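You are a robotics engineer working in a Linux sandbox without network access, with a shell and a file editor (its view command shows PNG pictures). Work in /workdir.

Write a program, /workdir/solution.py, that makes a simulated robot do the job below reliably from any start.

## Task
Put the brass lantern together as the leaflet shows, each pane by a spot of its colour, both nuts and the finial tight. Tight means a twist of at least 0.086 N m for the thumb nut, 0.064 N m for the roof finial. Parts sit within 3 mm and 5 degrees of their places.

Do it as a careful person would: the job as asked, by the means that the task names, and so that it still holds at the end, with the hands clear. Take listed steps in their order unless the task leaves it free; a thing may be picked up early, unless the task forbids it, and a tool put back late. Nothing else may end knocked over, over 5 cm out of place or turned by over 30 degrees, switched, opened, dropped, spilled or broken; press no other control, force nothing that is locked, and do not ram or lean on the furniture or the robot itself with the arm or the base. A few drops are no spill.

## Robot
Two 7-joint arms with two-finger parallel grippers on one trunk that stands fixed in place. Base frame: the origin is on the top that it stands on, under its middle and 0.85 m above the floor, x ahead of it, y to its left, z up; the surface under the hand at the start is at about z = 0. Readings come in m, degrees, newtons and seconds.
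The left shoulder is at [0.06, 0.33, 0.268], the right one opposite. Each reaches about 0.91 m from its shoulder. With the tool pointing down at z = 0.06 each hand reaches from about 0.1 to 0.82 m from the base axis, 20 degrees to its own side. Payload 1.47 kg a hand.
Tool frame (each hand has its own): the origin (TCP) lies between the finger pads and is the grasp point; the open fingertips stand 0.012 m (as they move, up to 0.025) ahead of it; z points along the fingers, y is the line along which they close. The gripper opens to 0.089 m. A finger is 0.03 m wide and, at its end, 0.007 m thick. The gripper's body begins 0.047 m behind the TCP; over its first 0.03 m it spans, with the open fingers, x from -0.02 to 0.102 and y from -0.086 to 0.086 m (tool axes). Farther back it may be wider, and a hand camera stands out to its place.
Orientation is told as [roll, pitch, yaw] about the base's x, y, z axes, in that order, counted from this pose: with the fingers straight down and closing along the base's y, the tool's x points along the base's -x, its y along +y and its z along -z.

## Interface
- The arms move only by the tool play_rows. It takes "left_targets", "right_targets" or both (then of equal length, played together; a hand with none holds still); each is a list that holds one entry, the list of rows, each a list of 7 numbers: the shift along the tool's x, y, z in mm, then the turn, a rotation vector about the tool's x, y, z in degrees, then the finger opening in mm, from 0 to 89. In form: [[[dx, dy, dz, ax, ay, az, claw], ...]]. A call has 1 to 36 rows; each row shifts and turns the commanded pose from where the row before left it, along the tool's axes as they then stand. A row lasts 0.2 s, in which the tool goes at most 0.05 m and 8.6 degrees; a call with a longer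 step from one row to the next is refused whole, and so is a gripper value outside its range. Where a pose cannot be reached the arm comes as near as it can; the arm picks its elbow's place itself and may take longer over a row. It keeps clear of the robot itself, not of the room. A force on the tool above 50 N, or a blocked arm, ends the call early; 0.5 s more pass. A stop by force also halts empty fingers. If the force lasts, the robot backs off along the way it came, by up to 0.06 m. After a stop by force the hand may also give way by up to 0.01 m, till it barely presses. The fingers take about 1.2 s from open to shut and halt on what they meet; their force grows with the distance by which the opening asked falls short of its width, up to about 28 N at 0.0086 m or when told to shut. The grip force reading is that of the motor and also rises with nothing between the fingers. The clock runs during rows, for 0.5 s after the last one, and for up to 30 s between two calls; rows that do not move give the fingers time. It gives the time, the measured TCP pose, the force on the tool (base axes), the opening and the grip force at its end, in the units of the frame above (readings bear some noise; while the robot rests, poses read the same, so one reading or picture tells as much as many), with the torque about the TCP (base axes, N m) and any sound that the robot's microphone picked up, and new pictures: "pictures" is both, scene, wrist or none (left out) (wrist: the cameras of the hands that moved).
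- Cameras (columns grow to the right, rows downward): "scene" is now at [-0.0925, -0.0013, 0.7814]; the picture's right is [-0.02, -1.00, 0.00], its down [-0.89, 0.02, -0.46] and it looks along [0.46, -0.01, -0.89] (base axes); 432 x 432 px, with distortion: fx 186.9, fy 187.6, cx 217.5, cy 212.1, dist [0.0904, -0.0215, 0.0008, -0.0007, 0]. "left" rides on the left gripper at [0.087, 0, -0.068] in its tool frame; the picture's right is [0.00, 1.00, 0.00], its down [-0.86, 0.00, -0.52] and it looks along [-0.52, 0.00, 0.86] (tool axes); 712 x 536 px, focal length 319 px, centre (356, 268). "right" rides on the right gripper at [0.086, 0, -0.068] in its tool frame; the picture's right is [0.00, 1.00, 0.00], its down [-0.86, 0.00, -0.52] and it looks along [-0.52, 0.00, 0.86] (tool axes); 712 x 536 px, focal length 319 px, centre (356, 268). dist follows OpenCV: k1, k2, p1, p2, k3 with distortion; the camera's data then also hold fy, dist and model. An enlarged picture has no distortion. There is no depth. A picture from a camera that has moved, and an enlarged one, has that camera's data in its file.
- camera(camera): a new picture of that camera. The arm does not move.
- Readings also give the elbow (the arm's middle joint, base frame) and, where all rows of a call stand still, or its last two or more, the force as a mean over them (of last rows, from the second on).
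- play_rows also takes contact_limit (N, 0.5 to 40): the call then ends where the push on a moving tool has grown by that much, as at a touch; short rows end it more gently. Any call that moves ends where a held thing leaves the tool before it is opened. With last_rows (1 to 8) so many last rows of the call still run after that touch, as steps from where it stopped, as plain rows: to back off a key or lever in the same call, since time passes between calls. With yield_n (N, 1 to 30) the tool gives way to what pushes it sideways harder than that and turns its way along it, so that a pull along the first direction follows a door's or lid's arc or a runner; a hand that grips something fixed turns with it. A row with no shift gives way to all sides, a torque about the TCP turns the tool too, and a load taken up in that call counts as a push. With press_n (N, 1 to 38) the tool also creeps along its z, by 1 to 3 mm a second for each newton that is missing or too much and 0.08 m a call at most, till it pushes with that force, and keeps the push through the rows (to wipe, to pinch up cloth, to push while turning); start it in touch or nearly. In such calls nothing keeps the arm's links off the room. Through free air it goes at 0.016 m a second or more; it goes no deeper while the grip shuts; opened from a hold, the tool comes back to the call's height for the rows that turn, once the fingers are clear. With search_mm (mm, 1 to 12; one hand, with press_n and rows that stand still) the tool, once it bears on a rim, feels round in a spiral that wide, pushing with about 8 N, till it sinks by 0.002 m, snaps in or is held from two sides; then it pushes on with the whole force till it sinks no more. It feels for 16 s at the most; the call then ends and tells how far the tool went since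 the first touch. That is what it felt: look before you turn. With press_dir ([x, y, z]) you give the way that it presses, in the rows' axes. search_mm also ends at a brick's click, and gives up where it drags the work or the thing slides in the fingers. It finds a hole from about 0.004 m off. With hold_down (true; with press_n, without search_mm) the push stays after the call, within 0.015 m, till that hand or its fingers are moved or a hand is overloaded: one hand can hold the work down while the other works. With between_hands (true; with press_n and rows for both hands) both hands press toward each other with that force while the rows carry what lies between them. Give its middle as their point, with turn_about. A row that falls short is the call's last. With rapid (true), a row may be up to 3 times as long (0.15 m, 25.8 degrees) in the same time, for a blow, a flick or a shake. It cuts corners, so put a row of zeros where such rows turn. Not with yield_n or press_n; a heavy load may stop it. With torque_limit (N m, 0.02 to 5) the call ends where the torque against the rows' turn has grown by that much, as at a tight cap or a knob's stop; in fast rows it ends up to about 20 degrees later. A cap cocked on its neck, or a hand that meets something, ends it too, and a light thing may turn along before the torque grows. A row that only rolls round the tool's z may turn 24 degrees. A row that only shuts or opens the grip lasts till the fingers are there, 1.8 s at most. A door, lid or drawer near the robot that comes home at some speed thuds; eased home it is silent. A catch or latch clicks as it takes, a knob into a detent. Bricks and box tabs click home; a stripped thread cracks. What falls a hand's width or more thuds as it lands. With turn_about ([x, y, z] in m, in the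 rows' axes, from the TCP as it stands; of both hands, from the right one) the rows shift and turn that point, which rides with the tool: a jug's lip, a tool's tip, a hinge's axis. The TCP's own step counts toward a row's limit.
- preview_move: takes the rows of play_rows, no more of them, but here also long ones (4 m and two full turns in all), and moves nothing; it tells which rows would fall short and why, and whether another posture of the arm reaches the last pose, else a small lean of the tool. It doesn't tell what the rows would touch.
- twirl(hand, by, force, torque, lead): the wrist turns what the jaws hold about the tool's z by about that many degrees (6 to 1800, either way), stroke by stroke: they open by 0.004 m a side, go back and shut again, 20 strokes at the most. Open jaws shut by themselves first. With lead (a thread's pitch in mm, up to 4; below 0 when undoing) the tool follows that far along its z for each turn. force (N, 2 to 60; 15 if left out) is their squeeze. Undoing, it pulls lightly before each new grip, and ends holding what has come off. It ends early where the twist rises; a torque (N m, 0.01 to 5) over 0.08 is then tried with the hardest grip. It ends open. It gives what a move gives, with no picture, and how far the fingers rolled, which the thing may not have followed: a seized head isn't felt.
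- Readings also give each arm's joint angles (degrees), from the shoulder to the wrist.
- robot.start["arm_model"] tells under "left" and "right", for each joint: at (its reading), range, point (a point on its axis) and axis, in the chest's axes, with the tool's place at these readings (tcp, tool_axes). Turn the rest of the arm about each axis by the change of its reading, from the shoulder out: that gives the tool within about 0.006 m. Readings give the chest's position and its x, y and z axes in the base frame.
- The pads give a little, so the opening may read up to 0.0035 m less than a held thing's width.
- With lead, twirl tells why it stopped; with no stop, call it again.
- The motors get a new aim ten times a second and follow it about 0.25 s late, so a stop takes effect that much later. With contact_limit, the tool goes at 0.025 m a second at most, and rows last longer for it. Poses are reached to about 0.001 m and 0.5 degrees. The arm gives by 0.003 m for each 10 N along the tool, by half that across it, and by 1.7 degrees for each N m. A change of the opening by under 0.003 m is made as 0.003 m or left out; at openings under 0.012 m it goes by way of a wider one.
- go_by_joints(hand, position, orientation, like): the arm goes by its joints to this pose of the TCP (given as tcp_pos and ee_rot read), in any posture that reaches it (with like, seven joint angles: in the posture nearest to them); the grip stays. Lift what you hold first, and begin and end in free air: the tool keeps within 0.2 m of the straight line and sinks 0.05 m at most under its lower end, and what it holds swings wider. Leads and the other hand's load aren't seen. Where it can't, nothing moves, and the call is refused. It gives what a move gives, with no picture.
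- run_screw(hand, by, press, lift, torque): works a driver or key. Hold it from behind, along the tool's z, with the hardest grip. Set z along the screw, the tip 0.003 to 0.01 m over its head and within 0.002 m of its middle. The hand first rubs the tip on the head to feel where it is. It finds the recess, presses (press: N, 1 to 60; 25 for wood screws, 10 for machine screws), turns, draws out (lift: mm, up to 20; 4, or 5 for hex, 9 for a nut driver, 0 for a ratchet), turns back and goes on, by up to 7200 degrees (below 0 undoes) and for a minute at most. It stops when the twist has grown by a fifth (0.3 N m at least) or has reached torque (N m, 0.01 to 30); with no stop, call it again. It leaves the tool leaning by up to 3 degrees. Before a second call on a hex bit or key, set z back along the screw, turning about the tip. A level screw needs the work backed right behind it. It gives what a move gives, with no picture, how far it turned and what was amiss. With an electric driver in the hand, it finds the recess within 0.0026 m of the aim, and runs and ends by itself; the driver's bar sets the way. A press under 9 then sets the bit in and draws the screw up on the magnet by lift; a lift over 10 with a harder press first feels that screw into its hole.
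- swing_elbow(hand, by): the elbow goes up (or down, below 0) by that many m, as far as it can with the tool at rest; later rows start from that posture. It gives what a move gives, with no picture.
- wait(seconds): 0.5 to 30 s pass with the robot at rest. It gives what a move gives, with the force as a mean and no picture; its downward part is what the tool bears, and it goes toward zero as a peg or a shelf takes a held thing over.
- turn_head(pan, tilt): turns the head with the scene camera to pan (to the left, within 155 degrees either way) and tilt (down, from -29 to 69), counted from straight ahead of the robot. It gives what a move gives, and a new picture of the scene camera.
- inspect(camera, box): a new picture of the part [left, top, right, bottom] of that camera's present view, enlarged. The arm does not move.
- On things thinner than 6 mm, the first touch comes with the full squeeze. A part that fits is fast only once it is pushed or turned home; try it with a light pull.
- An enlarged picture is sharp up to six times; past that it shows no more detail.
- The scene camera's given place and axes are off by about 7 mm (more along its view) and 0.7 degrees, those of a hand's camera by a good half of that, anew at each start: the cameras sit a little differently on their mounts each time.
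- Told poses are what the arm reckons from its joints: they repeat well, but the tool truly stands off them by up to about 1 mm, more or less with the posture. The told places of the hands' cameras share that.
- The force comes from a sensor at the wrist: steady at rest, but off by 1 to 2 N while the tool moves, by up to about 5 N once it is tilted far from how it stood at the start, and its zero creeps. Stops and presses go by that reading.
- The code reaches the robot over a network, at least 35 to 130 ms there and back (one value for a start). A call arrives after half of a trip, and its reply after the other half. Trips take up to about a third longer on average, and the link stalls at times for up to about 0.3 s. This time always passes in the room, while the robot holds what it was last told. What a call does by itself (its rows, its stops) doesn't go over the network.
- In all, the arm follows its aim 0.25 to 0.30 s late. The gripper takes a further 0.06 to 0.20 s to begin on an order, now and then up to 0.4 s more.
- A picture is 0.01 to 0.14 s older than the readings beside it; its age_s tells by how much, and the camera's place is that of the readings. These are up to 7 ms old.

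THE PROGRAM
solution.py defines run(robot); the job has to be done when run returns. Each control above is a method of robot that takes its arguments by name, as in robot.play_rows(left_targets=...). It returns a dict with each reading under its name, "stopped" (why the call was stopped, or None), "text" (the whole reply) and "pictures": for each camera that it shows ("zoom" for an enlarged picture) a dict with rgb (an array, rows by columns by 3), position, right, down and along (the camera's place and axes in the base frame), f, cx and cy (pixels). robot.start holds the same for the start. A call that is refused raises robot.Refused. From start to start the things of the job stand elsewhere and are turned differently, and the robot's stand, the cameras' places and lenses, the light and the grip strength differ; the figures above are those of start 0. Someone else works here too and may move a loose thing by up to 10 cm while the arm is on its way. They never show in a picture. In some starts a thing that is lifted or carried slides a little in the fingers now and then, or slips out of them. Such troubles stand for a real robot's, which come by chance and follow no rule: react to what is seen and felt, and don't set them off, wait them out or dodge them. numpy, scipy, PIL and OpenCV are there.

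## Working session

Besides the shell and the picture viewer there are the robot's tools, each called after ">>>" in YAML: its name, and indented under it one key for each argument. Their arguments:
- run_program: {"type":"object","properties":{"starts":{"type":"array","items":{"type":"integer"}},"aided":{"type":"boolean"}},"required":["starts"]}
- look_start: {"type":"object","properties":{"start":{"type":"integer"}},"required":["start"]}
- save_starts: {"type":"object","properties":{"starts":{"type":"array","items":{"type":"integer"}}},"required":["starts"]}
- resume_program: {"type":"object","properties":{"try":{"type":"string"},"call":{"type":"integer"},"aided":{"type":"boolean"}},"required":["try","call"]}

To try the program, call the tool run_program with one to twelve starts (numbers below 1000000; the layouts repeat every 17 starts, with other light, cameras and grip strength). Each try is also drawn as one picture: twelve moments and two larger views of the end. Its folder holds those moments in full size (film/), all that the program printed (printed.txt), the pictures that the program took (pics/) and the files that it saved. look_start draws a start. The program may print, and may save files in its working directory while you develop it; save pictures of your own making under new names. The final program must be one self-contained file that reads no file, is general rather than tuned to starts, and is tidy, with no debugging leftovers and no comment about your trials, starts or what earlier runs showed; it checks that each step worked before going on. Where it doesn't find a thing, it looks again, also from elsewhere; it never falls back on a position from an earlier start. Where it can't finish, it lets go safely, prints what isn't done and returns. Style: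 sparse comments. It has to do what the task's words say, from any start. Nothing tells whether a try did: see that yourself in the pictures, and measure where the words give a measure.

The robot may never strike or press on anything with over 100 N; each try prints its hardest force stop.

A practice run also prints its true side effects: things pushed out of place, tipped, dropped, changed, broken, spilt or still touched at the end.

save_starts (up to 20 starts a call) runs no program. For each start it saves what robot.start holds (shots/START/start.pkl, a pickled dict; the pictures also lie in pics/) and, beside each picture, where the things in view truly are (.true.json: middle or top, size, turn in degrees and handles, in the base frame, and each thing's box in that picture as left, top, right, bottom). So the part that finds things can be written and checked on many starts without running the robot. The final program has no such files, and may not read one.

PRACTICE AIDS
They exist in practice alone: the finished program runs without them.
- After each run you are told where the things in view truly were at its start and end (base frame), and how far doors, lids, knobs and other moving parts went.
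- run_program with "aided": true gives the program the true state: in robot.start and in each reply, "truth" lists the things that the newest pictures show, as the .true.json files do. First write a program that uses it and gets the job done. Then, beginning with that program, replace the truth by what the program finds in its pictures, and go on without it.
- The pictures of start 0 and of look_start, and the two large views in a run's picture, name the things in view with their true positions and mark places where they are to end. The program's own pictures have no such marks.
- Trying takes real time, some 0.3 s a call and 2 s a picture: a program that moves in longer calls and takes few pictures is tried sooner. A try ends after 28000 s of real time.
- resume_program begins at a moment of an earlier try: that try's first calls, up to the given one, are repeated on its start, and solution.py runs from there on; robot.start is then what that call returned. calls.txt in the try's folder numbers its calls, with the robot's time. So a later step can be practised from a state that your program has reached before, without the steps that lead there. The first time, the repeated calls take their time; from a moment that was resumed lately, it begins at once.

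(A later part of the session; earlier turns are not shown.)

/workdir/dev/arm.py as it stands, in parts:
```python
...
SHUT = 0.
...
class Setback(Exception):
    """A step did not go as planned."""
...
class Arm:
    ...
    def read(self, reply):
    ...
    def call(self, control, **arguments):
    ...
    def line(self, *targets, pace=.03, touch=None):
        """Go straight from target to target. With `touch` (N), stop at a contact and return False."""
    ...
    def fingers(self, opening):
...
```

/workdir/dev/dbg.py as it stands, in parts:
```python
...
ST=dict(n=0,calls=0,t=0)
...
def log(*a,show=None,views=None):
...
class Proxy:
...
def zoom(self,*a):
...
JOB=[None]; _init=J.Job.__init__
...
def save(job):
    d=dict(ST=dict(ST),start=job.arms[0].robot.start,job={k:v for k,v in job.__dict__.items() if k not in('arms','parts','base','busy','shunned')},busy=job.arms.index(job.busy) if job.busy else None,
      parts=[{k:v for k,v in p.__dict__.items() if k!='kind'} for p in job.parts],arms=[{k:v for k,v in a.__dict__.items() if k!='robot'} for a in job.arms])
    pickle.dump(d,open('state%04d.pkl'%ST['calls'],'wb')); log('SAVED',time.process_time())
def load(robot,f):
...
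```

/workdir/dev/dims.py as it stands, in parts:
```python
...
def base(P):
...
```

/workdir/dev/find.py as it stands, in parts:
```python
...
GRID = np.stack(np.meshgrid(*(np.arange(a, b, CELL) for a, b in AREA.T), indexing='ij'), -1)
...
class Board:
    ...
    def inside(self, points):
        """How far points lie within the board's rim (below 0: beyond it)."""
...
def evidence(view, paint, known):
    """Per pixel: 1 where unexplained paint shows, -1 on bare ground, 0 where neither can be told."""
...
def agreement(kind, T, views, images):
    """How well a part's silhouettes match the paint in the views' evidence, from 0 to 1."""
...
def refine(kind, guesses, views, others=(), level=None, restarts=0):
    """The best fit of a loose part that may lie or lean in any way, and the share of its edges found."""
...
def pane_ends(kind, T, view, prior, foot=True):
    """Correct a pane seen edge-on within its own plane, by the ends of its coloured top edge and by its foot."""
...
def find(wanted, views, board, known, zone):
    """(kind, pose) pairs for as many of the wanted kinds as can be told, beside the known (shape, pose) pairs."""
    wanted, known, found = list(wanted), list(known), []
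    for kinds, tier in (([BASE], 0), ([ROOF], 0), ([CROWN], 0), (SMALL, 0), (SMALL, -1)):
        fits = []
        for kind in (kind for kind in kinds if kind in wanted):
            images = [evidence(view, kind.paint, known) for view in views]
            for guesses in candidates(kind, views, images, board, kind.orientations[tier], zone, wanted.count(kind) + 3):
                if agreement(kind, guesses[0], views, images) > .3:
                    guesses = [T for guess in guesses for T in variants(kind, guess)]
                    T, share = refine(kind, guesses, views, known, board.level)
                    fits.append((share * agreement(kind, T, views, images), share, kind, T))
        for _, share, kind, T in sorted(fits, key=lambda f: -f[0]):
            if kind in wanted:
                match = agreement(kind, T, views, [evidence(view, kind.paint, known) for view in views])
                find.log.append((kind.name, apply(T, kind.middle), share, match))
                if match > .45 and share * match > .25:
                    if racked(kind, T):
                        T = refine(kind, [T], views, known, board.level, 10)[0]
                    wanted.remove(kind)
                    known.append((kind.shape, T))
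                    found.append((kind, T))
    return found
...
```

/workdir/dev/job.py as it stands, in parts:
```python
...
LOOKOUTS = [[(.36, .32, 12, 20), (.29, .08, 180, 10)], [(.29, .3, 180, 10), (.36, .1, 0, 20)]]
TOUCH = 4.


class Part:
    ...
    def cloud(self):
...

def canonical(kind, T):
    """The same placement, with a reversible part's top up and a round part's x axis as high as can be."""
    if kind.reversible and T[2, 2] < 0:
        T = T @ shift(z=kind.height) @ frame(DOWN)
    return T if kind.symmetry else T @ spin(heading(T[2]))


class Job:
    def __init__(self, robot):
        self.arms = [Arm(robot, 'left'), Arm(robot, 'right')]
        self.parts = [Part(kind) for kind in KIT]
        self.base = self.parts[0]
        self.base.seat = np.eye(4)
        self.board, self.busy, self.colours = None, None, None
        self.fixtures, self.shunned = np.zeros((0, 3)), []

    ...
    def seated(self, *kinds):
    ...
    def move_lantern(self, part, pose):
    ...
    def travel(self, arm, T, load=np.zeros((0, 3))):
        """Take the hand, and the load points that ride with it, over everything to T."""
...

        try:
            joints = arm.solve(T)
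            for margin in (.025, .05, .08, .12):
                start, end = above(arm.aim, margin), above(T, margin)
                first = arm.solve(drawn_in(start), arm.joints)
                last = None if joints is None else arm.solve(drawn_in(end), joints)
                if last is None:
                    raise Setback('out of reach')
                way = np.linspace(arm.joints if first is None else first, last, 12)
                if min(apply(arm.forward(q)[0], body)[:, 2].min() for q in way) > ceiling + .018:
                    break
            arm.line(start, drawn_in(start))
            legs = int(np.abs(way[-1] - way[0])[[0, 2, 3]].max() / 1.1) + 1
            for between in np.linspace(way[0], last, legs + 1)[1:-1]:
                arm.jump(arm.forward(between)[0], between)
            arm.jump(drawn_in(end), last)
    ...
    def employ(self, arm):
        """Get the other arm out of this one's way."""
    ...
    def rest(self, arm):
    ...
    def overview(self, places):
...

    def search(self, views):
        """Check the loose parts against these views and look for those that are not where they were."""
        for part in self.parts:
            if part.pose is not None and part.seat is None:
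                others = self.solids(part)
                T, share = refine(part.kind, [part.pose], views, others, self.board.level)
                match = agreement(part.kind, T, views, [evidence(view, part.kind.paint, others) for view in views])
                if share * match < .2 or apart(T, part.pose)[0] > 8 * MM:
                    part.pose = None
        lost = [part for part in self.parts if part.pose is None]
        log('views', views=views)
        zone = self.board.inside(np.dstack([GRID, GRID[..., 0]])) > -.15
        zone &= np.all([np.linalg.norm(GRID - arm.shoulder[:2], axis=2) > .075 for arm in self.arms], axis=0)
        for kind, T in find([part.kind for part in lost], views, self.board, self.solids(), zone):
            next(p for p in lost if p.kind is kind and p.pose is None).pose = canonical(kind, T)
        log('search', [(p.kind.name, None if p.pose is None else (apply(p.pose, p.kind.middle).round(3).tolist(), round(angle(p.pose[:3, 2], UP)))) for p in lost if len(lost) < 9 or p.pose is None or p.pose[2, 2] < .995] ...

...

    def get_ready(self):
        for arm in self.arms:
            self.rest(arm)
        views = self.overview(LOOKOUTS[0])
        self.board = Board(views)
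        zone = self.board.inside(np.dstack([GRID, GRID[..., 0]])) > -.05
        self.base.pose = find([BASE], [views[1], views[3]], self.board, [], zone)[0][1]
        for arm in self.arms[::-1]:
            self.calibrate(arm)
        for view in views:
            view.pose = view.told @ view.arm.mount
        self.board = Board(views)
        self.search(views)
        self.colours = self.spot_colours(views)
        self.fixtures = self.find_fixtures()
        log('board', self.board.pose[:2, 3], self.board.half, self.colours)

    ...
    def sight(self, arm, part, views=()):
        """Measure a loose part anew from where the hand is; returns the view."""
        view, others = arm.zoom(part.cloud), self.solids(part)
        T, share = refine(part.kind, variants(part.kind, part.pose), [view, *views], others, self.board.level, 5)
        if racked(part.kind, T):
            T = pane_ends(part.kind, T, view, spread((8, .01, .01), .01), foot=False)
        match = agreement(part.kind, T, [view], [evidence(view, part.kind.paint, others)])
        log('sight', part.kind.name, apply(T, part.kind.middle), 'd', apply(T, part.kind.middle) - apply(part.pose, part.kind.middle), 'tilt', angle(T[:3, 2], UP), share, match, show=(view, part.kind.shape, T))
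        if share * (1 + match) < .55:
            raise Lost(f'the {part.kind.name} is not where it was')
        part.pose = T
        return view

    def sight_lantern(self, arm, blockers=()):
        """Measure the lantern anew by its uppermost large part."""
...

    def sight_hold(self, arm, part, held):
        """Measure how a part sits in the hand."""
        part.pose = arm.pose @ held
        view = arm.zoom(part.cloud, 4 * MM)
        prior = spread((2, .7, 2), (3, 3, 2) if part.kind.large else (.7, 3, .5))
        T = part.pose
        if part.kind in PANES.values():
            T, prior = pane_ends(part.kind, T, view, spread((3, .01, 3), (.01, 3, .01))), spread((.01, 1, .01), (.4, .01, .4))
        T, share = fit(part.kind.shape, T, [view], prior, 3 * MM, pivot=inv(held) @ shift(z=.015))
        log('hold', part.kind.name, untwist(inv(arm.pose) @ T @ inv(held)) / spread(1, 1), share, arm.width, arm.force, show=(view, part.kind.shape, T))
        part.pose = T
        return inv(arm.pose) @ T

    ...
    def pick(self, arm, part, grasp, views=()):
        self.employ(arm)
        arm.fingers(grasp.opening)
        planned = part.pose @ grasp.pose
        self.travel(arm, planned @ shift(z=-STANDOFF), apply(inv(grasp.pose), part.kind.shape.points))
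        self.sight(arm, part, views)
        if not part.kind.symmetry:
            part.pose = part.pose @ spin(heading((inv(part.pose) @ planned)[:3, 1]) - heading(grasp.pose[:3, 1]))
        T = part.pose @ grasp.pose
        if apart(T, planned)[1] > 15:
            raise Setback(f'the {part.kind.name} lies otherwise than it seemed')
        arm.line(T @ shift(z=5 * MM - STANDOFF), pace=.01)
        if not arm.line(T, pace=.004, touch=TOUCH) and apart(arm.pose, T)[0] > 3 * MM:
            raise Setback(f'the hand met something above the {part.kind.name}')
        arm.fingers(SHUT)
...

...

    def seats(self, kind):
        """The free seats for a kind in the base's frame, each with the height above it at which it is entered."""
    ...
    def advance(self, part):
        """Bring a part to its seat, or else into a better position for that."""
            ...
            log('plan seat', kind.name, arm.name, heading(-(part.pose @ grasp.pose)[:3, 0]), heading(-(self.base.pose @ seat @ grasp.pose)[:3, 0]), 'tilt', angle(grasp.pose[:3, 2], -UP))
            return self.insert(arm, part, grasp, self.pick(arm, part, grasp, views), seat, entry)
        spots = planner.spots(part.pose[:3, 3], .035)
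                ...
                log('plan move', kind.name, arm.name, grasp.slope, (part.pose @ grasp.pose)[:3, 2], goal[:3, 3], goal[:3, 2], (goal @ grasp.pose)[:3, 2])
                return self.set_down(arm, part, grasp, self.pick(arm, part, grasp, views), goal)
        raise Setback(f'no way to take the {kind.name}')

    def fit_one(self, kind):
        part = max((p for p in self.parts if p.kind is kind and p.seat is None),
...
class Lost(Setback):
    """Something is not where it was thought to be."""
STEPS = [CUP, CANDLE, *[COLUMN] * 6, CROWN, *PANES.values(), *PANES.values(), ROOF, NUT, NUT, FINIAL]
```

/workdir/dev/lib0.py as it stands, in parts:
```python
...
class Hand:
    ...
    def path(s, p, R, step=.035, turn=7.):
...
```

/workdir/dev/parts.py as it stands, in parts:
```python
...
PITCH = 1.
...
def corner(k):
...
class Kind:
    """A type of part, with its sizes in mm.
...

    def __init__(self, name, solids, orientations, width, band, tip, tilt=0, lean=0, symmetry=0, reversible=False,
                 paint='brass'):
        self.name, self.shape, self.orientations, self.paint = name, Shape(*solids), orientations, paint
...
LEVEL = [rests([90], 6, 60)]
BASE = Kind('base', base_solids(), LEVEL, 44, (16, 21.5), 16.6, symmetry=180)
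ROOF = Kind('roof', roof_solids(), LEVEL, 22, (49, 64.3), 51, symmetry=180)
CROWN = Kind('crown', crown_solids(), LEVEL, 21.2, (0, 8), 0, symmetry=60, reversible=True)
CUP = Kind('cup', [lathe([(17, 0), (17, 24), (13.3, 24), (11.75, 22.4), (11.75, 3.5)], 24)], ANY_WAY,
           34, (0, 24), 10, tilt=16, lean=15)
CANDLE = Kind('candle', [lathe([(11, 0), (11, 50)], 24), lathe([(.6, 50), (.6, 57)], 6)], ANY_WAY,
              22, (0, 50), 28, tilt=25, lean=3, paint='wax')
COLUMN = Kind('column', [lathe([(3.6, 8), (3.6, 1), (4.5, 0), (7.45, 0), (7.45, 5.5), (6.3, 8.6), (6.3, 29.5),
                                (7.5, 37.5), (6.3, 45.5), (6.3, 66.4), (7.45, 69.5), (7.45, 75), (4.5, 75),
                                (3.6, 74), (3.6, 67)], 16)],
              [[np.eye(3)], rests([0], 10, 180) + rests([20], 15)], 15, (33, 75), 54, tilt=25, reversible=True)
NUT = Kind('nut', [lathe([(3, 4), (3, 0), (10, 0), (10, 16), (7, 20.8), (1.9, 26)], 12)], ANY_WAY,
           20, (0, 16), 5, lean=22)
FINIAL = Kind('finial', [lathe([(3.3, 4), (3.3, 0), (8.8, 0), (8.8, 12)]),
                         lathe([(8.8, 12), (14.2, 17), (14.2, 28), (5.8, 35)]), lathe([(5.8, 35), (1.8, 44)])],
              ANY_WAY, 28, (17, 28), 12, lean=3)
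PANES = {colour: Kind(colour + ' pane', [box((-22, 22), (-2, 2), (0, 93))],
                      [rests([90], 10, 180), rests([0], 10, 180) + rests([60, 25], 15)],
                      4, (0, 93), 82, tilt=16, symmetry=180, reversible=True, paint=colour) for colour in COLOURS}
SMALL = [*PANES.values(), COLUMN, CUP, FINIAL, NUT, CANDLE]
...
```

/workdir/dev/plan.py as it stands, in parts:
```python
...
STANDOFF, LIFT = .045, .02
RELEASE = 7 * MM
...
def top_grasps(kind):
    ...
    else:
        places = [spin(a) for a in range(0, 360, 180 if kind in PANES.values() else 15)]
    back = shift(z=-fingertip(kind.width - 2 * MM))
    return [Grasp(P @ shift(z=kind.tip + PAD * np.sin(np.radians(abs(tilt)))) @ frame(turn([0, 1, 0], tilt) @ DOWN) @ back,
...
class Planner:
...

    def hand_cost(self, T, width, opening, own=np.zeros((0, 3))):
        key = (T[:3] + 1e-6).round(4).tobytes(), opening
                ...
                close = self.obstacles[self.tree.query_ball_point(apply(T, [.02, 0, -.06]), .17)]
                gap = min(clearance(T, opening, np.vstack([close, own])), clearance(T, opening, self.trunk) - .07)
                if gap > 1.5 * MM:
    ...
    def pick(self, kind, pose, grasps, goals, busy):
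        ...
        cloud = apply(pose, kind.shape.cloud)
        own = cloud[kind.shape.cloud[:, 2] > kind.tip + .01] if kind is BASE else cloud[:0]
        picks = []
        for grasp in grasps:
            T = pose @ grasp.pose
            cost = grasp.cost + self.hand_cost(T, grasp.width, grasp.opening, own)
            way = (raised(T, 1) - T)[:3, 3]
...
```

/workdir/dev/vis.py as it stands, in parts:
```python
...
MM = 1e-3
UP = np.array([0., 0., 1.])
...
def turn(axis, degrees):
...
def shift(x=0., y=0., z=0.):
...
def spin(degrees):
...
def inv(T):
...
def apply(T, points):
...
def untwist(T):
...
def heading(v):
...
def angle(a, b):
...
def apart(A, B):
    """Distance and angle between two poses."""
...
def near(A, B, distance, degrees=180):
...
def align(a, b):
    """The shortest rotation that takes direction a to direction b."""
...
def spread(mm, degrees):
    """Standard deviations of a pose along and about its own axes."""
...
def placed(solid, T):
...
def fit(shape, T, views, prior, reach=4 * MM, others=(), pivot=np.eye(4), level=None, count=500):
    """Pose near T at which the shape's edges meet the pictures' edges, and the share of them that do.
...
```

View /workdir/pics/a.png

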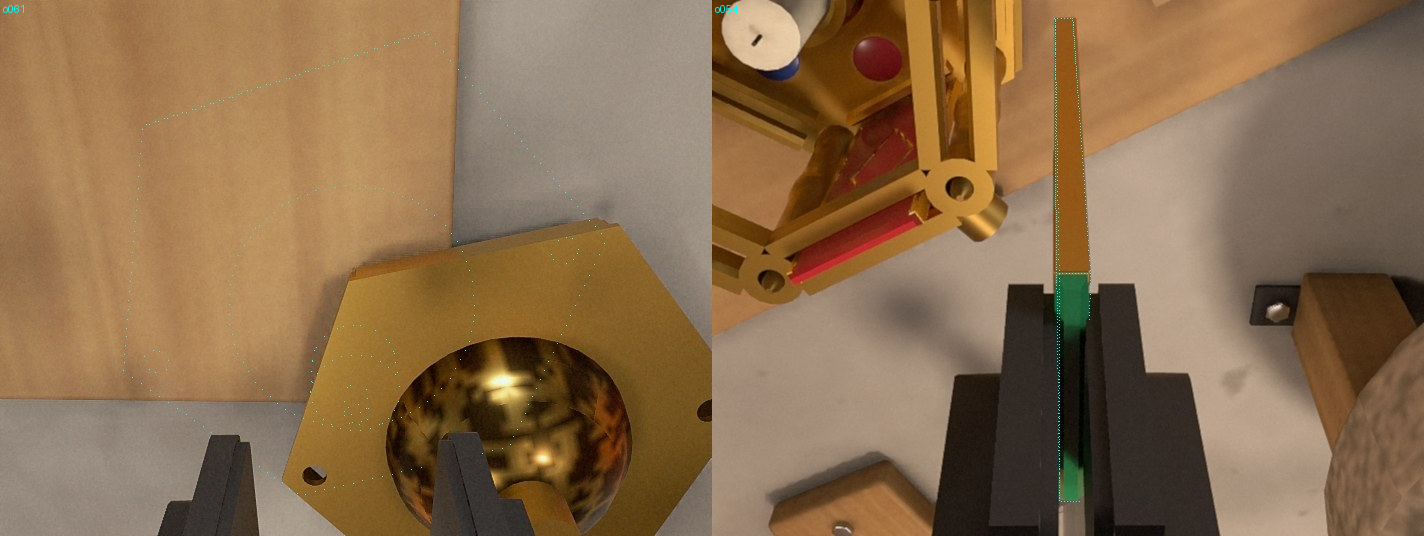

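```bash
cd /workdir/dev
python - <<'EOF'
s=open('find.py').read()
s=s.replace("    for kinds, tier in (([BASE], 0), ([ROOF], 0), ([CROWN], 0), (SMALL, 0), (SMALL, -1)):","    for kinds, tier in (*(([kind], 0) for kind in wanted if kind.large), (SMALL, 0), (SMALL, -1)):")
open('find.py','w').write(s)
s=open('parts.py').read()
s=s.replace("orientations, width, band, tip, tilt=0, lean=0, symmetry=0, reversible=False,\n                 paint='brass'):","orientations, width=0, band=(0, 0), tip=0, tilt=0, lean=0, symmetry=0,\n                 reversible=False, paint='brass'):")
s=s.replace("LEVEL, 44, (16, 21.5), 16.6, symmetry=180)","LEVEL, 5.7, tip=96, symmetry=180)").replace("LEVEL, 22, (49, 64.3), 51,","LEVEL, 22, tip=51,").replace("LEVEL, 21.2, (0, 8), 0,","LEVEL, 21.2,")
open('parts.py','w').write(s)
s=open('plan.py').read()
s=s.replace("""    else:
        places = [spin""","""    elif kind is BASE:
        places = [corner(k) @ spin(a) for k in (0, 3) for a in (90, -90)]
    else:
        places = [spin""")
s=s.replace("        own = cloud[kind.shape.cloud[:, 2] > kind.tip + .01] if kind is BASE else cloud[:0]\n","").replace("grasp.opening, own)","grasp.opening)").replace(", own=np.zeros((0, 3))","").replace("np.vstack([close, own])","close")
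open('plan.py','w').write(s)

s=open('job.py').read()
a=s.index("    def search(self"); b=s.index("    def get_ready")
s=s[:a]+'''    def zone(self, margin):
        """The cells of the grid in which to look: on the board and round it, but for the robot's feet."""
        feet = [np.linalg.norm(GRID - arm.shoulder[:2], axis=2) > .075 for arm in self.arms]
        return np.all([*feet, self.board.inside(np.dstack([GRID, GRID[..., 0]])) > -margin], axis=0)

    def still_there(self, kind, pose, views, others):
        T, share = refine(kind, [pose], views, others, self.board.level)
        match = agreement(kind, T, views, [evidence(view, kind.paint, others) for view in views])
        return share * match > .2 and apart(T @ shift(*kind.middle), pose @ shift(*kind.middle))[0] < 8 * MM

    def search(self, views):
        """Check everything against these views and look for what is not where it was."""
        log('views', views=views)
        solids = [placed(solid, part.seat) for part in self.seated() for solid in part.kind.shape.solids]
        yaw = heading(self.base.pose[:3, 0])
        lantern = Kind('lantern', solids, [[turn(UP, yaw + a) for a in range(-30, 31, 6)]], symmetry=180)
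        for part in self.parts:
            if part.pose is not None and part.seat is None:
                if not self.still_there(part.kind, part.pose, views, self.solids(part)):
                    part.pose = None
        loose = self.solids(*self.seated())
        if not self.still_there(lantern, self.base.pose, views, loose):
            for _, T in find([lantern], views, self.board, loose, self.zone(.1)):
                self.move_lantern(self.base, T)
                log('lantern moved', T[:3, 3], heading(T[:3, 0]) - yaw)
        lost = [part for part in self.parts if part.pose is None]
        for kind, T in find([part.kind for part in lost], views, self.board, self.solids(), self.zone(.18)):
            next(p for p in lost if p.kind is kind and p.pose is None).pose = canonical(kind, T)
        log('search', [(p.kind.name, None if p.pose is None else (apply(p.pose, p.kind.middle).round(3).tolist(), round(angle(p.pose[:3, 2], UP)), round(heading(p.pose[:3, 0])))) for p in lost if len(lost) < 9 or p.pose is None or p.pose[2, 2] < .995])

    def survey(self):
        self.surveys += 1
        self.search(self.overview(LOOKOUTS[self.surveys % len(LOOKOUTS)]))

'''+s[b:]
s=s.replace("""        zone = self.board.inside(np.dstack([GRID, GRID[..., 0]])) > -.05
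""","").replace("self.board, [], zone)[0][1]","self.board, [], self.zone(.05))[0][1]")
s=s.replace("self.fixtures, self.shunned = np.zeros((0, 3)), []","self.fixtures, self.shunned, self.surveys, self.load = np.zeros((0, 3)), [], 0, None")
a=s.index("    def sight_hold"); b=s.index("    def seats(")
s=s[:a]+'''    def sight_hold(self, load):
        """Measure how a part sits in the hand."""
        arm, kind = load.arm, load.part.kind
        T = arm.pose @ load.held
        view = arm.zoom(apply(T, kind.shape.cloud), 4 * MM)
        prior = spread((2, .7, 2), (3, 3, 2) if kind.large else (.7, 3, .5))
        if kind in PANES.values():
            T, prior = pane_ends(kind, T, view, spread((3, .01, 3), (.01, 3, .01))), spread((.01, 1, .01), (.4, .01, .4))
        T, share = fit(kind.shape, T, [view], prior, 3 * MM, pivot=inv(load.held) @ shift(z=.015))
        log('hold', kind.name, untwist(inv(arm.pose) @ T @ load.grasp.pose) / spread(1, 1), share, arm.width, arm.force, show=(view, kind.shape, T))
        load.held = inv(arm.pose) @ T

    # ---- handling

    def pick(self, arm, part, grasp, views=()):
        self.employ(arm)
        arm.fingers(grasp.opening)
        planned = part.pose @ grasp.pose
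        self.travel(arm, planned @ shift(z=-STANDOFF), apply(inv(grasp.pose), part.kind.shape.points))
        self.sight(arm, part, views)
        if not part.kind.symmetry:
            part.pose = part.pose @ spin(heading((inv(part.pose) @ planned)[:3, 1]) - heading(grasp.pose[:3, 1]))
        T = part.pose @ grasp.pose
        if not near(T, planned, .015, 15):
            raise Setback(f'the {part.kind.name} lies otherwise than it seemed')
        arm.line(T @ shift(z=5 * MM - STANDOFF), pace=.01)
        if not arm.line(T, pace=.004, touch=TOUCH) and not near(arm.pose, T, 3 * MM):
            self.shunned.append((arm, T))
            raise Setback(f'the hand met something above the {part.kind.name}')
        arm.fingers(SHUT)
        log('grip', part.kind.name, arm.width, untwist(inv(T) @ arm.pose) / spread(1, 1), arm.force)
        if not max(grasp.width - 5 * MM, .4 * MM) < arm.width < grasp.width + 2.5 * MM:
            self.let_go(arm, max(arm.width, grasp.width))
            raise Setback(f'the fingers missed the {part.kind.name}')
        self.load = Load(arm, part, grasp)
        arm.holding, part.pose = grasp.width, None
        arm.line(shift(z=LIFT) @ arm.aim, pace=.008)
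        return self.load

    def carry(self, load, goal):
        self.travel(load.arm, load.hand_at(goal), apply(load.held, load.part.kind.shape.points))

    def let_go(self, arm, width):
        self.load = None
        arm.fingers(width + RELEASE)
        arm.line(arm.aim @ shift(z=-STANDOFF), pace=.01)

    def lower(self, load, goal, entry):
        """Come down onto the goal from `entry` above it; returns by how much the part stopped short."""
        arm, T = load.arm, load.hand_at(goal)
        arm.line(shift(z=entry + 8 * MM) @ T, shift(z=entry + 4 * MM) @ T, pace=.006)
        free = arm.line(shift(z=-4 * MM) @ T, pace=.003, touch=TOUCH)
        log('lowered', free, untwist(inv(T) @ arm.pose) / spread(1, 1), arm.force)
        return arm.pose[2, 3] - T[2, 3]

    def set_down(self, load, goal):
        part = load.part
        self.carry(load, shift(z=.035) @ goal)
        self.sight_hold(load)
        if self.lower(load, goal, .016 if part.kind in PANES.values() else 4 * MM) > 5 * MM:
            raise Setback(f'there is no room for the {part.kind.name}')
        self.let_go(load.arm, load.grasp.width)
        if .8 < goal[2, 2] < .985:
            goal = self.board.rest(part.kind, align(goal[:3, 2], UP) @ goal[:3, :3], goal[:2, 3])
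        part.pose = canonical(part.kind, goal)

    def aim(self, load, seat, entry):
        """Bring a part over its seat and measure both."""
        arm, kind = load.arm, load.part.kind
        above = shift(z=entry + .015) @ self.base.pose @ seat
        if kind is ROOF:
            aside = shift(*load.hand_at(above)[:3, 0] * -.1) @ above
            self.carry(load, shift(z=.1) @ aside)
            self.sight_lantern(arm, [(ROOF.shape, arm.pose @ load.held)])
            arm.line(load.hand_at(aside), load.hand_at(above), pace=.015)
            self.sight_hold(load)
        else:
            self.carry(load, shift(*(above - self.base.pose)[:2, 3] * .5 * (kind in PANES.values())) @ above)
            self.sight_hold(load)
            arm.line(load.hand_at(above), pace=.01)
            self.sight_lantern(arm)

    def insert(self, load, seat, entry):
        arm, part = load.arm, load.part
        depth = entry * (part.kind in (NUT, FINIAL))
        for x, y in ((0, 0), (0, 0), (1, 0), (-1, 0), (0, 1), (0, -1)):
            self.aim(load, seat, entry)
            if self.lower(load, self.base.pose @ seat @ shift(x * MM, y * MM, depth), entry - depth) < 3 * MM:
                break
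            arm.line(load.hand_at(shift(z=entry + .015) @ self.base.pose @ seat), pace=.008)
        else:
            raise Setback(f'the {part.kind.name} does not go in')
        if depth:
            self.tighten(load, seat)
        self.let_go(arm, load.grasp.width)
        part.pose, part.seat = self.base.pose @ seat, seat

    def tighten(self, load, seat):
        arm = load.arm
        arm.holding = None
        for _ in range(6):
            reply = arm.call('twirl', hand=arm.name, by=1440, force=15, torque=.12, lead=PITCH)
            log('twirl', untwist(inv(load.hand_at(self.base.pose @ seat)) @ arm.pose)[:3] / MM, arm.width, {k: v for k, v in reply.items() if not k.startswith(('left_', 'right_', 'chest', 'head', 'text', 'pict'))})
            view = arm.zoom(apply(self.base.pose @ seat, load.part.kind.shape.cloud))
            log('look', load.part.kind.name, show=(view, load.part.kind.shape, self.base.pose @ seat))
            if reply['stopped']:
                break

    def recover(self):
        """Put back what the hand holds, get the hand clear and look at everything again."""
        load = self.load
        if load and load.arm.holding:
            self.set_down(load, load.origin)
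        self.load = None
        self.survey()

'''+s[b:]
s=s.replace("return self.insert(arm, part, grasp, self.pick(arm, part, grasp, views), seat, entry)","return self.insert(self.pick(arm, part, grasp, views), seat, entry)").replace("return self.set_down(arm, part, grasp, self.pick(arm, part, grasp, views), goal)","return self.set_down(self.pick(arm, part, grasp, views), goal)")
a=s.index("    def fit_one"); 
s=s[:a]+'''    def next_part(self):
        """The part to fit next: of those that the leaflet's step allows, the one farthest from the robot's feet."""
        for step in STEPS:
            parts = [p for p in self.parts if p.kind in step and p.seat is None]
            if parts:
                return max(parts, key=lambda p: 0 if p.pose is None else
                           min(np.linalg.norm((p.pose[:3, 3] - arm.shoulder)[:2]) for arm in self.arms))

    def assemble(self):
        setbacks, shaken = 0, False
        while (part := self.next_part()) and setbacks < PATIENCE:
            try:
                if shaken:
                    self.recover()
                    shaken = False
                elif part.pose is None:
                    raise Setback(f'the {part.kind.name} is nowhere to be seen')
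                else:
                    self.advance(part)
                log('SAVE')
            except Setback as trouble:
                print(f'setback: {trouble}')
                setbacks, shaken = setbacks + 1, True
'''
s=s.replace("TOUCH = 4.\n","STEPS = [[CUP], [CANDLE], [COLUMN], [CROWN], PANES.values(), [ROOF], [NUT], [FINIAL]]\nTOUCH = 4.\nPATIENCE = 3\n")
s=s.replace("raise Lost(","raise Setback(")
s=s.replace('''def canonical(''','''class Load:
    """A part in a hand."""

    def __init__(self, arm, part, grasp):
        self.arm, self.part, self.grasp, self.origin, self.held = arm, part, grasp, part.pose, inv(grasp.pose)

    def hand_at(self, pose):
        return pose @ inv(self.held)


def canonical(''')
open('job.py','w').write(s)
s=open('dbg.py').read()
s=s.replace("    tag=''\n","    tag=''\n    if a==('SAVE',): return save(JOB[0])\n").replace("log('SAVED',time.process_time())","print('S%d'%ST['calls'],end=' ')").replace("'busy','shunned')","'busy','shunned','load')")
open('dbg.py','w').write(s)
EOF
cat > res.sh <<'EOF'
#!/bin/bash
# res.sh TRY CALL [python line]: writes a solution.py that resumes from a saved state
cat > /workdir/solution.py <<EOT
import sys; sys.path.insert(0,'/workdir/dev')
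from dbg import *
def run(robot):
    job=load(Proxy(robot),'/workdir/runs/$1/state%04d.pkl'%$2)
    try:
        ${3:-pass}
        job.assemble()
    except Exception: print(traceback.format_exc()[-500:])
EOT
EOF
./res.sh 020_start0 369
```

```text
(no output)
```

>>> resume_program:
  try: "020_start0"
  call: 369

```text
start 0: the program ran to its end; ended at 1002 s after 157 calls; force stops 0; side effects: none; picture: runs/021_start0/film.png
truly, at the start (base frame, m): lantern base middle [0.292, 0.015, 0.075], turned -90.0 degrees; candle cup middle [0.212, 0.14, 0.024], turned -90.0 degrees; short candle middle [0.362, 0.338, 0.037], turned 38.0 degrees; lantern column middle [0.207, 0.345, 0.05], turned -90.0 degrees; lantern column middle [0.207, 0.3, 0.05], turned -90.0 degrees; lantern column middle [0.207, 0.255, 0.05], turned -90.0 degrees; lantern column middle [0.257, 0.345, 0.05], turned -90.0 degrees; lantern column middle [0.257, 0.3, 0.05], turned -90.0 degrees; lantern column middle [0.257, 0.255, 0.05], turned -90.0 degrees; slotted crown middle [0.332, 0.19, 0.024], turned -90.0 degrees; red pane middle [0.198, -0.195, 0.059], turned -90.0 degrees; green pane middle [0.238, -0.12, 0.059], turned -90.0 degrees; blue pane middle [0.278, -0.195, 0.059], turned -90.0 degrees; red pane middle [0.278, -0.12, 0.059], turned -90.0 degrees; green pane middle [0.238, -0.195, 0.059], turned -90.0 degrees; blue pane middle [0.198, -0.12, 0.059], turned -90.0 degrees
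truly, at the end (base frame, m): lantern base middle [0.292, 0.015, 0.075], turned -90.0 degrees; candle cup middle [0.292, 0.014, 0.04], turned -66.0 degrees; short candle middle [0.292, 0.013, 0.057], turned 40.0 degrees; lantern column middle [0.293, -0.051, 0.066], turned -161.0 degrees; lantern column middle [0.292, 0.081, 0.066], turned -135.0 degrees; lantern column middle [0.234, 0.048, 0.066], turned -112.0 degrees; lantern column middle [0.349, 0.048, 0.066], turned -175.0 degrees; lantern column middle [0.349, -0.018, 0.066], turned 49.0 degrees; lantern column middle [0.235, -0.018, 0.066], turned -26.0 degrees; slotted crown middle [0.292, 0.015, 0.107], turned 90.0 degrees; red pane middle [0.35, 0.015, 0.075], turned -90.0 degrees; green pane middle [0.263, -0.036, 0.075], turned -30.0 degrees; blue pane middle [0.264, 0.064, 0.075], turned 30.0 degrees; red pane middle [0.234, 0.014, 0.075], turned -90.0 degrees; green pane middle [0.321, 0.063, 0.075], turned 150.0 degrees; blue pane middle [0.319, -0.035, 0.075], turned -150.0 degrees
 [-0.2 -0.6 -2.0 -0.2 0.1 0.0] [0.3 0.4 1.9] 
S431 435/794 sight nut [0.3640 -0.1553 0.0246] d [-0.0015 -0.0006 -0.0034] tilt 88.23 0.6488 0.9427 #69
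438/798 sight nut [0.3661 -0.1553 0.0208] d [0.0021 0.0000 -0.0038] tilt 86.4 0.4315 0.9511 #70
438/798 plan move nut right 10 [-0.1096 -0.0205 -0.9938] [0.3515 -0.2735 0.0157] [0.1873 -0.3244 0.9272] [0.4240 -0.7344 -0.5299] 
444/815 sight nut [0.3650 -0.1553 0.0223] d [-0.0011 0.0000 0.0015] tilt 88.35 0.377 0.9904 #71
447/821 grip nut 0.0204 [-0.1 0.4 -1.5 0.2 -0.2 -0.0] [0.3000 0.5000 0.7000] 
453/834 hold nut [1.7 1.0 -1.7 -0.8 1.4 -0.2] 0.3976 0.0204 [0.8000 0.8000 0.3000] #72
455/838 lowered False [1.9 -0.1 -1.8 -0.1 -0.1 0.2] [0.8 1.2 1.4] 
S457 457/840 plan seat nut right -30 -74.37 tilt 0.0001146 
463/858 sight nut [0.3512 -0.2713 0.0300] d [-0.0003 0.0022 0.0050] tilt 0.4453 0.4772 0.9188 #73
466/863 grip nut 0.0204 [0.2 -0.2 0.6 0.2 0.0 -0.0] [0.2000 0.2000 0.7000] 
472/872 hold nut [-1.1 0.3 2.1 -0.1 -0.0 -0.1] 0.4252 0.0204 [0.4000 0.6000 -0.3000] #74
474/873 lantern roof [0.2898 0.0140 0.1117] d [0.1 1.3 -0.5 -0.1 -0.1 -0.2] 0.617 #75
476/876 lowered False [-0.1 0.3 -1.3 -0.1 0.0 -0.1] [0.0000 0.4000 0.9000] 
477/897 twirl [-0.7 0.4 -12.1] 0 {'stopped': 'the grip shut on nothing', 't': 897.1, 'fingers rolled': 250.0, 'strokes': 2} 
478/897 look nut #76
S480 483/904 sight nut [0.2602 -0.3060 0.0251] d [-0.0013 -0.0025 0.0031] tilt 88.46 0.7714 0.9809 #77
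485/909 sight nut [0.2607 -0.3055 0.0225] d [0.0005 0.0005 -0.0026] tilt 84.68 0.5593 0.918 #78
485/909 plan move nut right 20 [-0.1314 0.2167 -0.9674] [0.3515 -0.2735 0.0146] [0.1294 -0.2241 0.9659] [0.4096 -0.7094 -0.5736] 
491/926 sight nut [0.2606 -0.3053 0.0226] d [-0.0001 0.0001 0.0001] tilt 89.04 0.4361 0.683 #79
494/932 grip nut 0.0204 [0.1 0.4 0.3 0.1 0.0 -0.1] [0.1000 0.7000 0.7000] 
setback: out of reach
500/944 hold nut [2.7 0.8 -4.1 0.4 2.2 0.1] 0.2734 0.02 [0.2000 0.6000 -0.3000] #80
502/947 lowered False [-1.2 0.1 -2.4 -0.0 -0.1 0.3] [0.1000 0.6000 0.7000] 
516/977 search [] 
S516 518/980 sight nut [0.2578 -0.3010 0.0252] d [-0.0028 0.0043 0.0026] tilt 88.66 0.7903 0.981 #81
520/985 sight nut [0.2580 -0.3009 0.0245] d [0.0002 0.0000 -0.0007] tilt 85.32 0.5932 0.9227 #82
520/985 plan move nut right 20 [-0.1332 0.2281 -0.9645] [0.3215 -0.2935 0.0146] [0.0449 -0.2549 0.9659] [0.1422 -0.8067 -0.5736] 
526/1002 sight nut [0.2582 -0.3004 0.0222] d [0.0002 0.0005 -0.0023] tilt 88.48 0.3176 0.6678 #83
setback: the nut is not where it was
```

```bash
cd /workdir; head -22 runs/021_start0/printed.txt | cut -c1-190; python dev/mont.py 4 420 runs/021_start0/o0{63,64,70,71,72,73,74,75,76,79,80,83}.jpg
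```

```text
369/660 plan seat roof right -92.26 -14.99 tilt 0.0001146 
377/676 sight roof [0.3825 -0.3172 0.0466] d [0.0023 0.0028 -0.0016] tilt 9.86 0.05305 0.2812 #61
setback: the roof is not where it was
389/700 search [('roof', ([0.434, -0.363, 0.045], 7, 11))] 
S389 389/700 plan seat roof right -94.65 -14.99 tilt 0.0001146 
394/711 sight roof [0.4327 -0.3655 0.0446] d [-0.0016 -0.0022 -0.0005] tilt 5.426 0.7196 0.9068 #62
397/716 grip roof 0.0218 [-0.6 0.0 -1.4 0.0 0.2 -0.2] [0.3000 0.3000 0.4000] 
401/721 lantern crown [0.2910 0.0139 0.1042] d [1.1 0.6 0.3 -0.0 -0.0 0.6] 0.6171 #63
403/725 hold roof [1.1 0.2 1.2 -0.1 -0.3 0.2] 0.5854 0.0218 [0.6 0.4 -1.3] #64
405/729 lowered False [0.5 0.2 1.0 -0.1 -0.3 0.1] [0.6000 0.2000 0.1000] 
S407 410/735 sight nut [0.3992 0.0084 0.0253] d [-0.0017 0.0024 0.0002] tilt 90.46 0.7674 0.9509 #65
412/741 sight nut [0.3995 0.0071 0.0224] d [0.0003 -0.0013 -0.0029] tilt 86.35 0.641 0.9203 #66
412/741 plan move nut right None [-0.1348 0.3881 -0.9117] [0.2550 -0.2922 0.0220] [0.5000 -0.8660 0.0000] [-0.3522 -0.2034 -0.9135] 
418/762 sight nut [0.3999 0.0069 0.0219] d [0.0003 -0.0002 -0.0005] tilt 88.43 0.4865 0.9533 #67
421/768 grip nut 0.0207 [-0.2 -0.3 -0.2 0.0 0.1 0.1] [0.0000 0.4000 0.3000] 
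427/783 hold nut [2.8 0.3 -2.1 -1.0 0.2 -0.6] 0.3613 0.0207 [0.3000 0.4000 0.1000] #68
429/787 lowered False [-0.2 -0.6 -2.0 -0.2 0.1 0.0] [0.3 0.4 1.9] 
S431 435/794 sight nut [0.3640 -0.1553 0.0246] d [-0.0015 -0.0006 -0.0034] tilt 88.23 0.6488 0.9427 #69
438/798 sight nut [0.3661 -0.1553 0.0208] d [0.0021 0.0000 -0.0038] tilt 86.4 0.4315 0.9511 #70
438/798 plan move nut right 10 [-0.1096 -0.0205 -0.9938] [0.3515 -0.2735 0.0157] [0.1873 -0.3244 0.9272] [0.4240 -0.7344 -0.5299] 
444/815 sight nut [0.3650 -0.1553 0.0223] d [-0.0011 0.0000 0.0015] tilt 88.35 0.377 0.9904 #71
447/821 grip nut 0.0204 [-0.1 0.4 -1.5 0.2 -0.2 -0.0] [0.3000 0.5000 0.7000] 
```

View /workdir/pics/a.png

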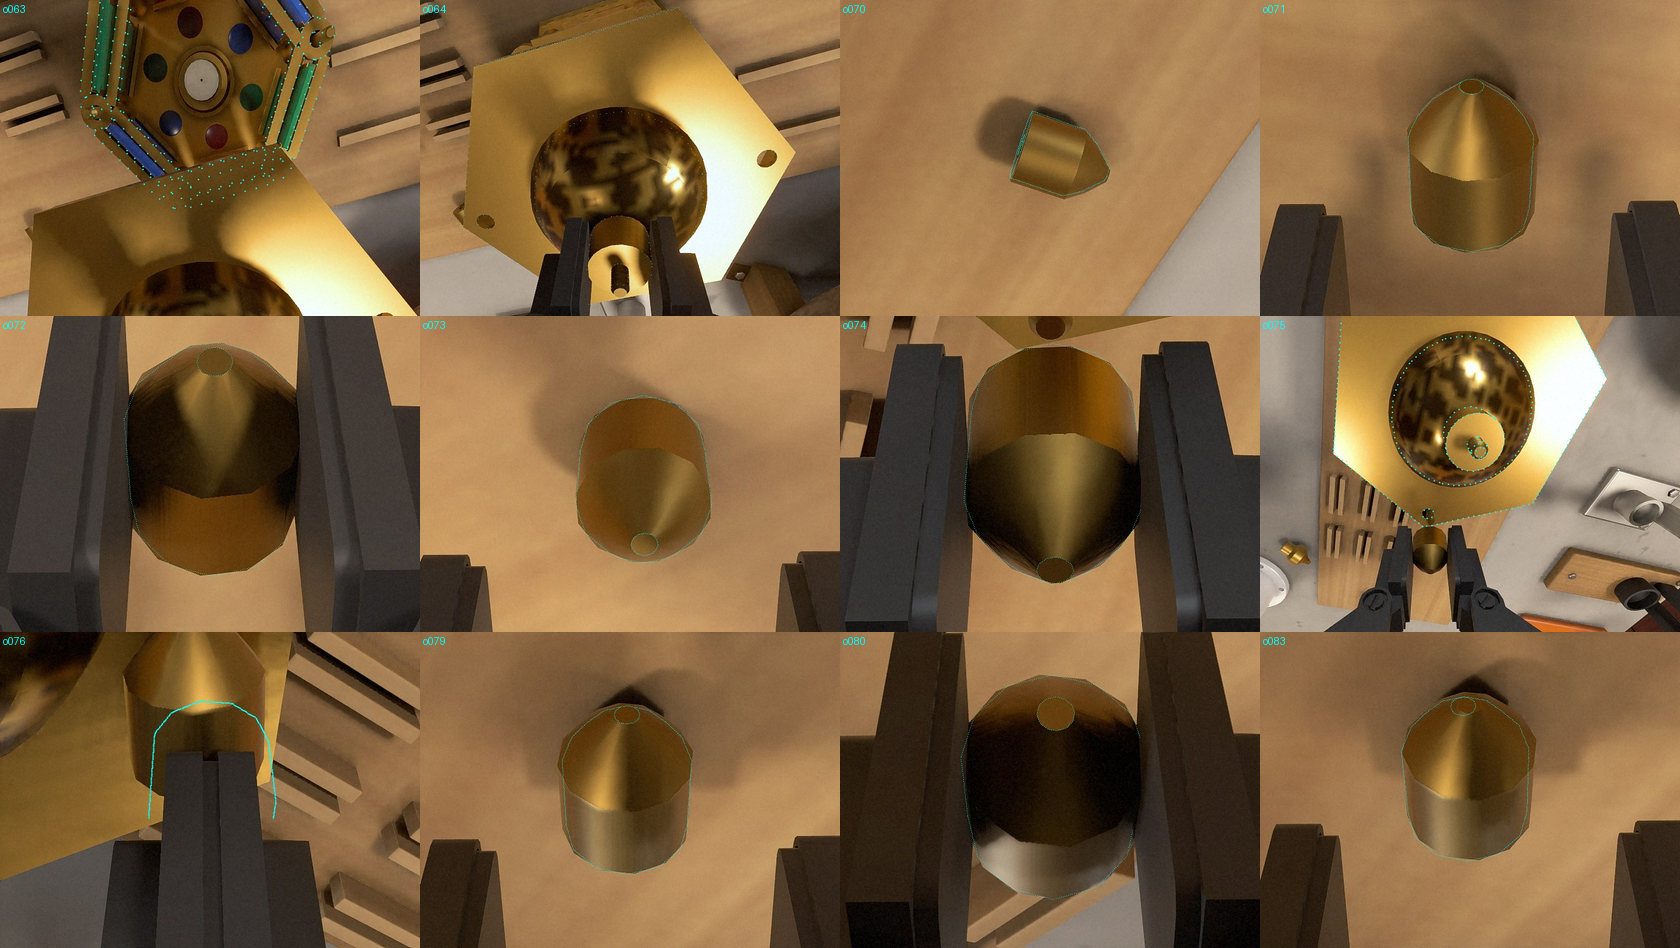

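```bash
cd /workdir
cat > solution.py <<'EOF'
import sys; sys.path.insert(0,'/workdir/dev')
from dbg import *
from job import *
def brief(r): return {k: v for k, v in r.items() if not k.startswith(('left_', 'right_', 'chest', 'head', 'text', 'pict','truth'))}
def run(robot):
    now=robot.start
    job=load(Proxy(robot),'/workdir/runs/021_start0/state0457.pkl')
    arm=job.arms[1]; arm.claw=0; arm.read(robot.wait(seconds=.5))
    r=robot.inspect(camera='right',box=[256,190,456,420])
    for t in r['truth']: print(t)
    r=robot.inspect(camera='right',box=[156,0,556,300])
    for t in r['truth']: print({k:t[k] for k in t if k in('name','middle','turn')}) if 'base' in str(t) or 'roof' in str(t) else None
    print(arm.pose, job.base.pose)
EOF
```

```text
(no output)
```

>>> resume_program:
  try: "021_start0"
  call: 474
  aided: true

```text
start 0: the program ran to its end; ended at 874 s after 3 calls; force stops 0; side effects: lantern nut is still touched; picture: runs/022_start0/film.png
truly, at the start (base frame, m): lantern base middle [0.292, 0.015, 0.075], turned -90.0 degrees; candle cup middle [0.212, 0.14, 0.024], turned -90.0 degrees; short candle middle [0.362, 0.338, 0.037], turned 38.0 degrees; lantern column middle [0.207, 0.345, 0.05], turned -90.0 degrees; lantern column middle [0.207, 0.3, 0.05], turned -90.0 degrees; lantern column middle [0.207, 0.255, 0.05], turned -90.0 degrees; lantern column middle [0.257, 0.345, 0.05], turned -90.0 degrees; lantern column middle [0.257, 0.3, 0.05], turned -90.0 degrees; lantern column middle [0.257, 0.255, 0.05], turned -90.0 degrees; slotted crown middle [0.332, 0.19, 0.024], turned -90.0 degrees; red pane middle [0.198, -0.195, 0.059], turned -90.0 degrees; green pane middle [0.238, -0.12, 0.059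], turned -90.0 degrees; blue pane middle [0.278, -0.195, 0.059], turned -90.0 degrees; red pane middle [0.278, -0.12, 0.059], turned -90.0 degrees; green pane middle [0.238, -0.195, 0.059], turned -90.0 degrees; blue pane middle [0.198, -0.12, 0.059], turned -90.0 degrees
truly, at the end (base frame, m): lantern base middle [0.292, 0.015, 0.075], turned -90.0 degrees; candle cup middle [0.292, 0.014, 0.04], turned -66.0 degrees; short candle middle [0.292, 0.013, 0.057], turned 40.0 degrees; lantern column middle [0.293, -0.051, 0.066], turned -161.0 degrees; lantern column middle [0.292, 0.081, 0.066], turned -135.0 degrees; lantern column middle [0.234, 0.048, 0.066], turned -112.0 degrees; lantern column middle [0.349, 0.048, 0.066], turned -175.0 degrees; lantern column middle [0.349, -0.018, 0.066], turned 49.0 degrees; lantern column middle [0.235, -0.018, 0.066], turned -26.0 degrees; slotted crown middle [0.292, 0.015, 0.107], turned 90.0 degrees; red pane middle [0.35, 0.015, 0.075], turned -90.0 degrees; green pane middle [0.263, -0.036, 0.075], turned -30.0 degrees; blue pane middle [0.264, 0.064, 0.075], turned 30.0 degrees; red pane middle [0.234, 0.014, 0.075], turned -90.0 degrees; green pane middle [0.321, 0.063, 0.075], turned 150.0 degrees; blue pane middle [0.319, -0.035, 0.075], turned -150.0 degrees
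t': 0, 'foot_top_z': [0.012, 0.138]}
{'name': 'candle cup', 'centre': [0.292, 0.014, 0.04], 'size': [0.034, 0.034, 0.024], 'yaw': -66.0, 'tilt': 0, 'foot_top_z': [0.028, 0.052]}
{'name': 'short candle', 'centre': [0.292, 0.013, 0.057], 'size': [0.022, 0.022, 0.05], 'yaw': 40.0, 'tilt': 0, 'foot_top_z': [0.032, 0.082]}
{'name': 'lantern column', 'centre': [0.293, -0.051, 0.066], 'size': [0.015, 0.015, 0.075], 'yaw': -161.0, 'tilt': 0, 'foot_top_z': [0.028, 0.103]}
{'name': 'lantern column', 'centre': [0.292, 0.081, 0.066], 'size': [0.015, 0.015, 0.075], 'yaw': -135.0, 'tilt': 0, 'foot_top_z': [0.028, 0.103]}
{'name': 'lantern column', 'centre': [0.234, 0.048, 0.066], 'size': [0.015, 0.015, 0.075], 'yaw': -112.0, 'tilt': 0, 'foot_top_z': [0.028, 0.103]}
{'name': 'lantern column', 'centre': [0.349, 0.048, 0.066], 'size': [0.015, 0.015, 0.075], 'yaw': -175.0, 'tilt': 0, 'foot_top_z': [0.028, 0.103]}
{'name': 'lantern column', 'centre': [0.349, -0.018, 0.066], 'size': [0.015, 0.015, 0.075], 'yaw': 49.0, 'tilt': 0, 'foot_top_z': [0.028, 0.103]}
{'name': 'lantern column', 'centre': [0.235, -0.018, 0.066], 'size': [0.015, 0.015, 0.075], 'yaw': -26.0, 'tilt': 0, 'foot_top_z': [0.028, 0.103]}
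{'name': 'slotted crown', 'centre': [0.292, 0.015, 0.107], 'size': [0.151, 0.135, 0.008], 'yaw': 90.0, 'tilt': 0, 'foot_top_z': [0.103, 0.111]}
{'name': 'red pane', 'centre': [0.35, 0.015, 0.075], 'size': [0.044, 0.004, 0.093], 'yaw': -90.0, 'tilt': 0, 'foot_top_z': [0.028, 0.121]}
{'name': 'green pane', 'centre': [0.263, -0.036, 0.075], 'size': [0.044, 0.004, 0.093], 'yaw': -30.0, 'tilt': 0, 'foot_top_z': [0.028, 0.121]}
{'name': 'blue pane', 'centre': [0.264, 0.064, 0.075], 'size': [0.044, 0.004, 0.093], 'yaw': 30.0, 'tilt': 0, 'foot_top_z': [0.028, 0.121]}
{'name': 'red pane', 'centre': [0.234, 0.014, 0.075], 'size': [0.044, 0.004, 0.093], 'yaw': -90.0, 'tilt': 0, 'foot_top_z': [0.028, 0.121]}
{'name': 'green pane', 'centre': [0.321, 0.063, 0.075], 'size': [0.044, 0.004, 0.093], 'yaw': 150.0, 'tilt': 0, 'foot_top_z': [0.028, 0.121]}
{'name': 'blue pane', 'centre': [0.319, -0.035, 0.075], 'size': [0.044, 0.004, 0.093], 'yaw': -150.0, 'tilt': 0, 'foot_top_z': [0.028, 0.121]}
{'name': 'lantern base'}
[[-0.2706  0.9627 -0.0022  0.2915]
 [ 0.9627  0.2706  0.0012 -0.0511]
 [ 0.0017 -0.0017 -1.      0.1858]
 [ 0.      0.      0.      1.    ]] [[-0.011  -0.9999  0.0026  0.2908]
 [ 0.9999 -0.011   0.0008  0.0138]
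 [-0.0007  0.0026  1.      0.0132]
 [ 0.      0.      0.      1.    ]]
```

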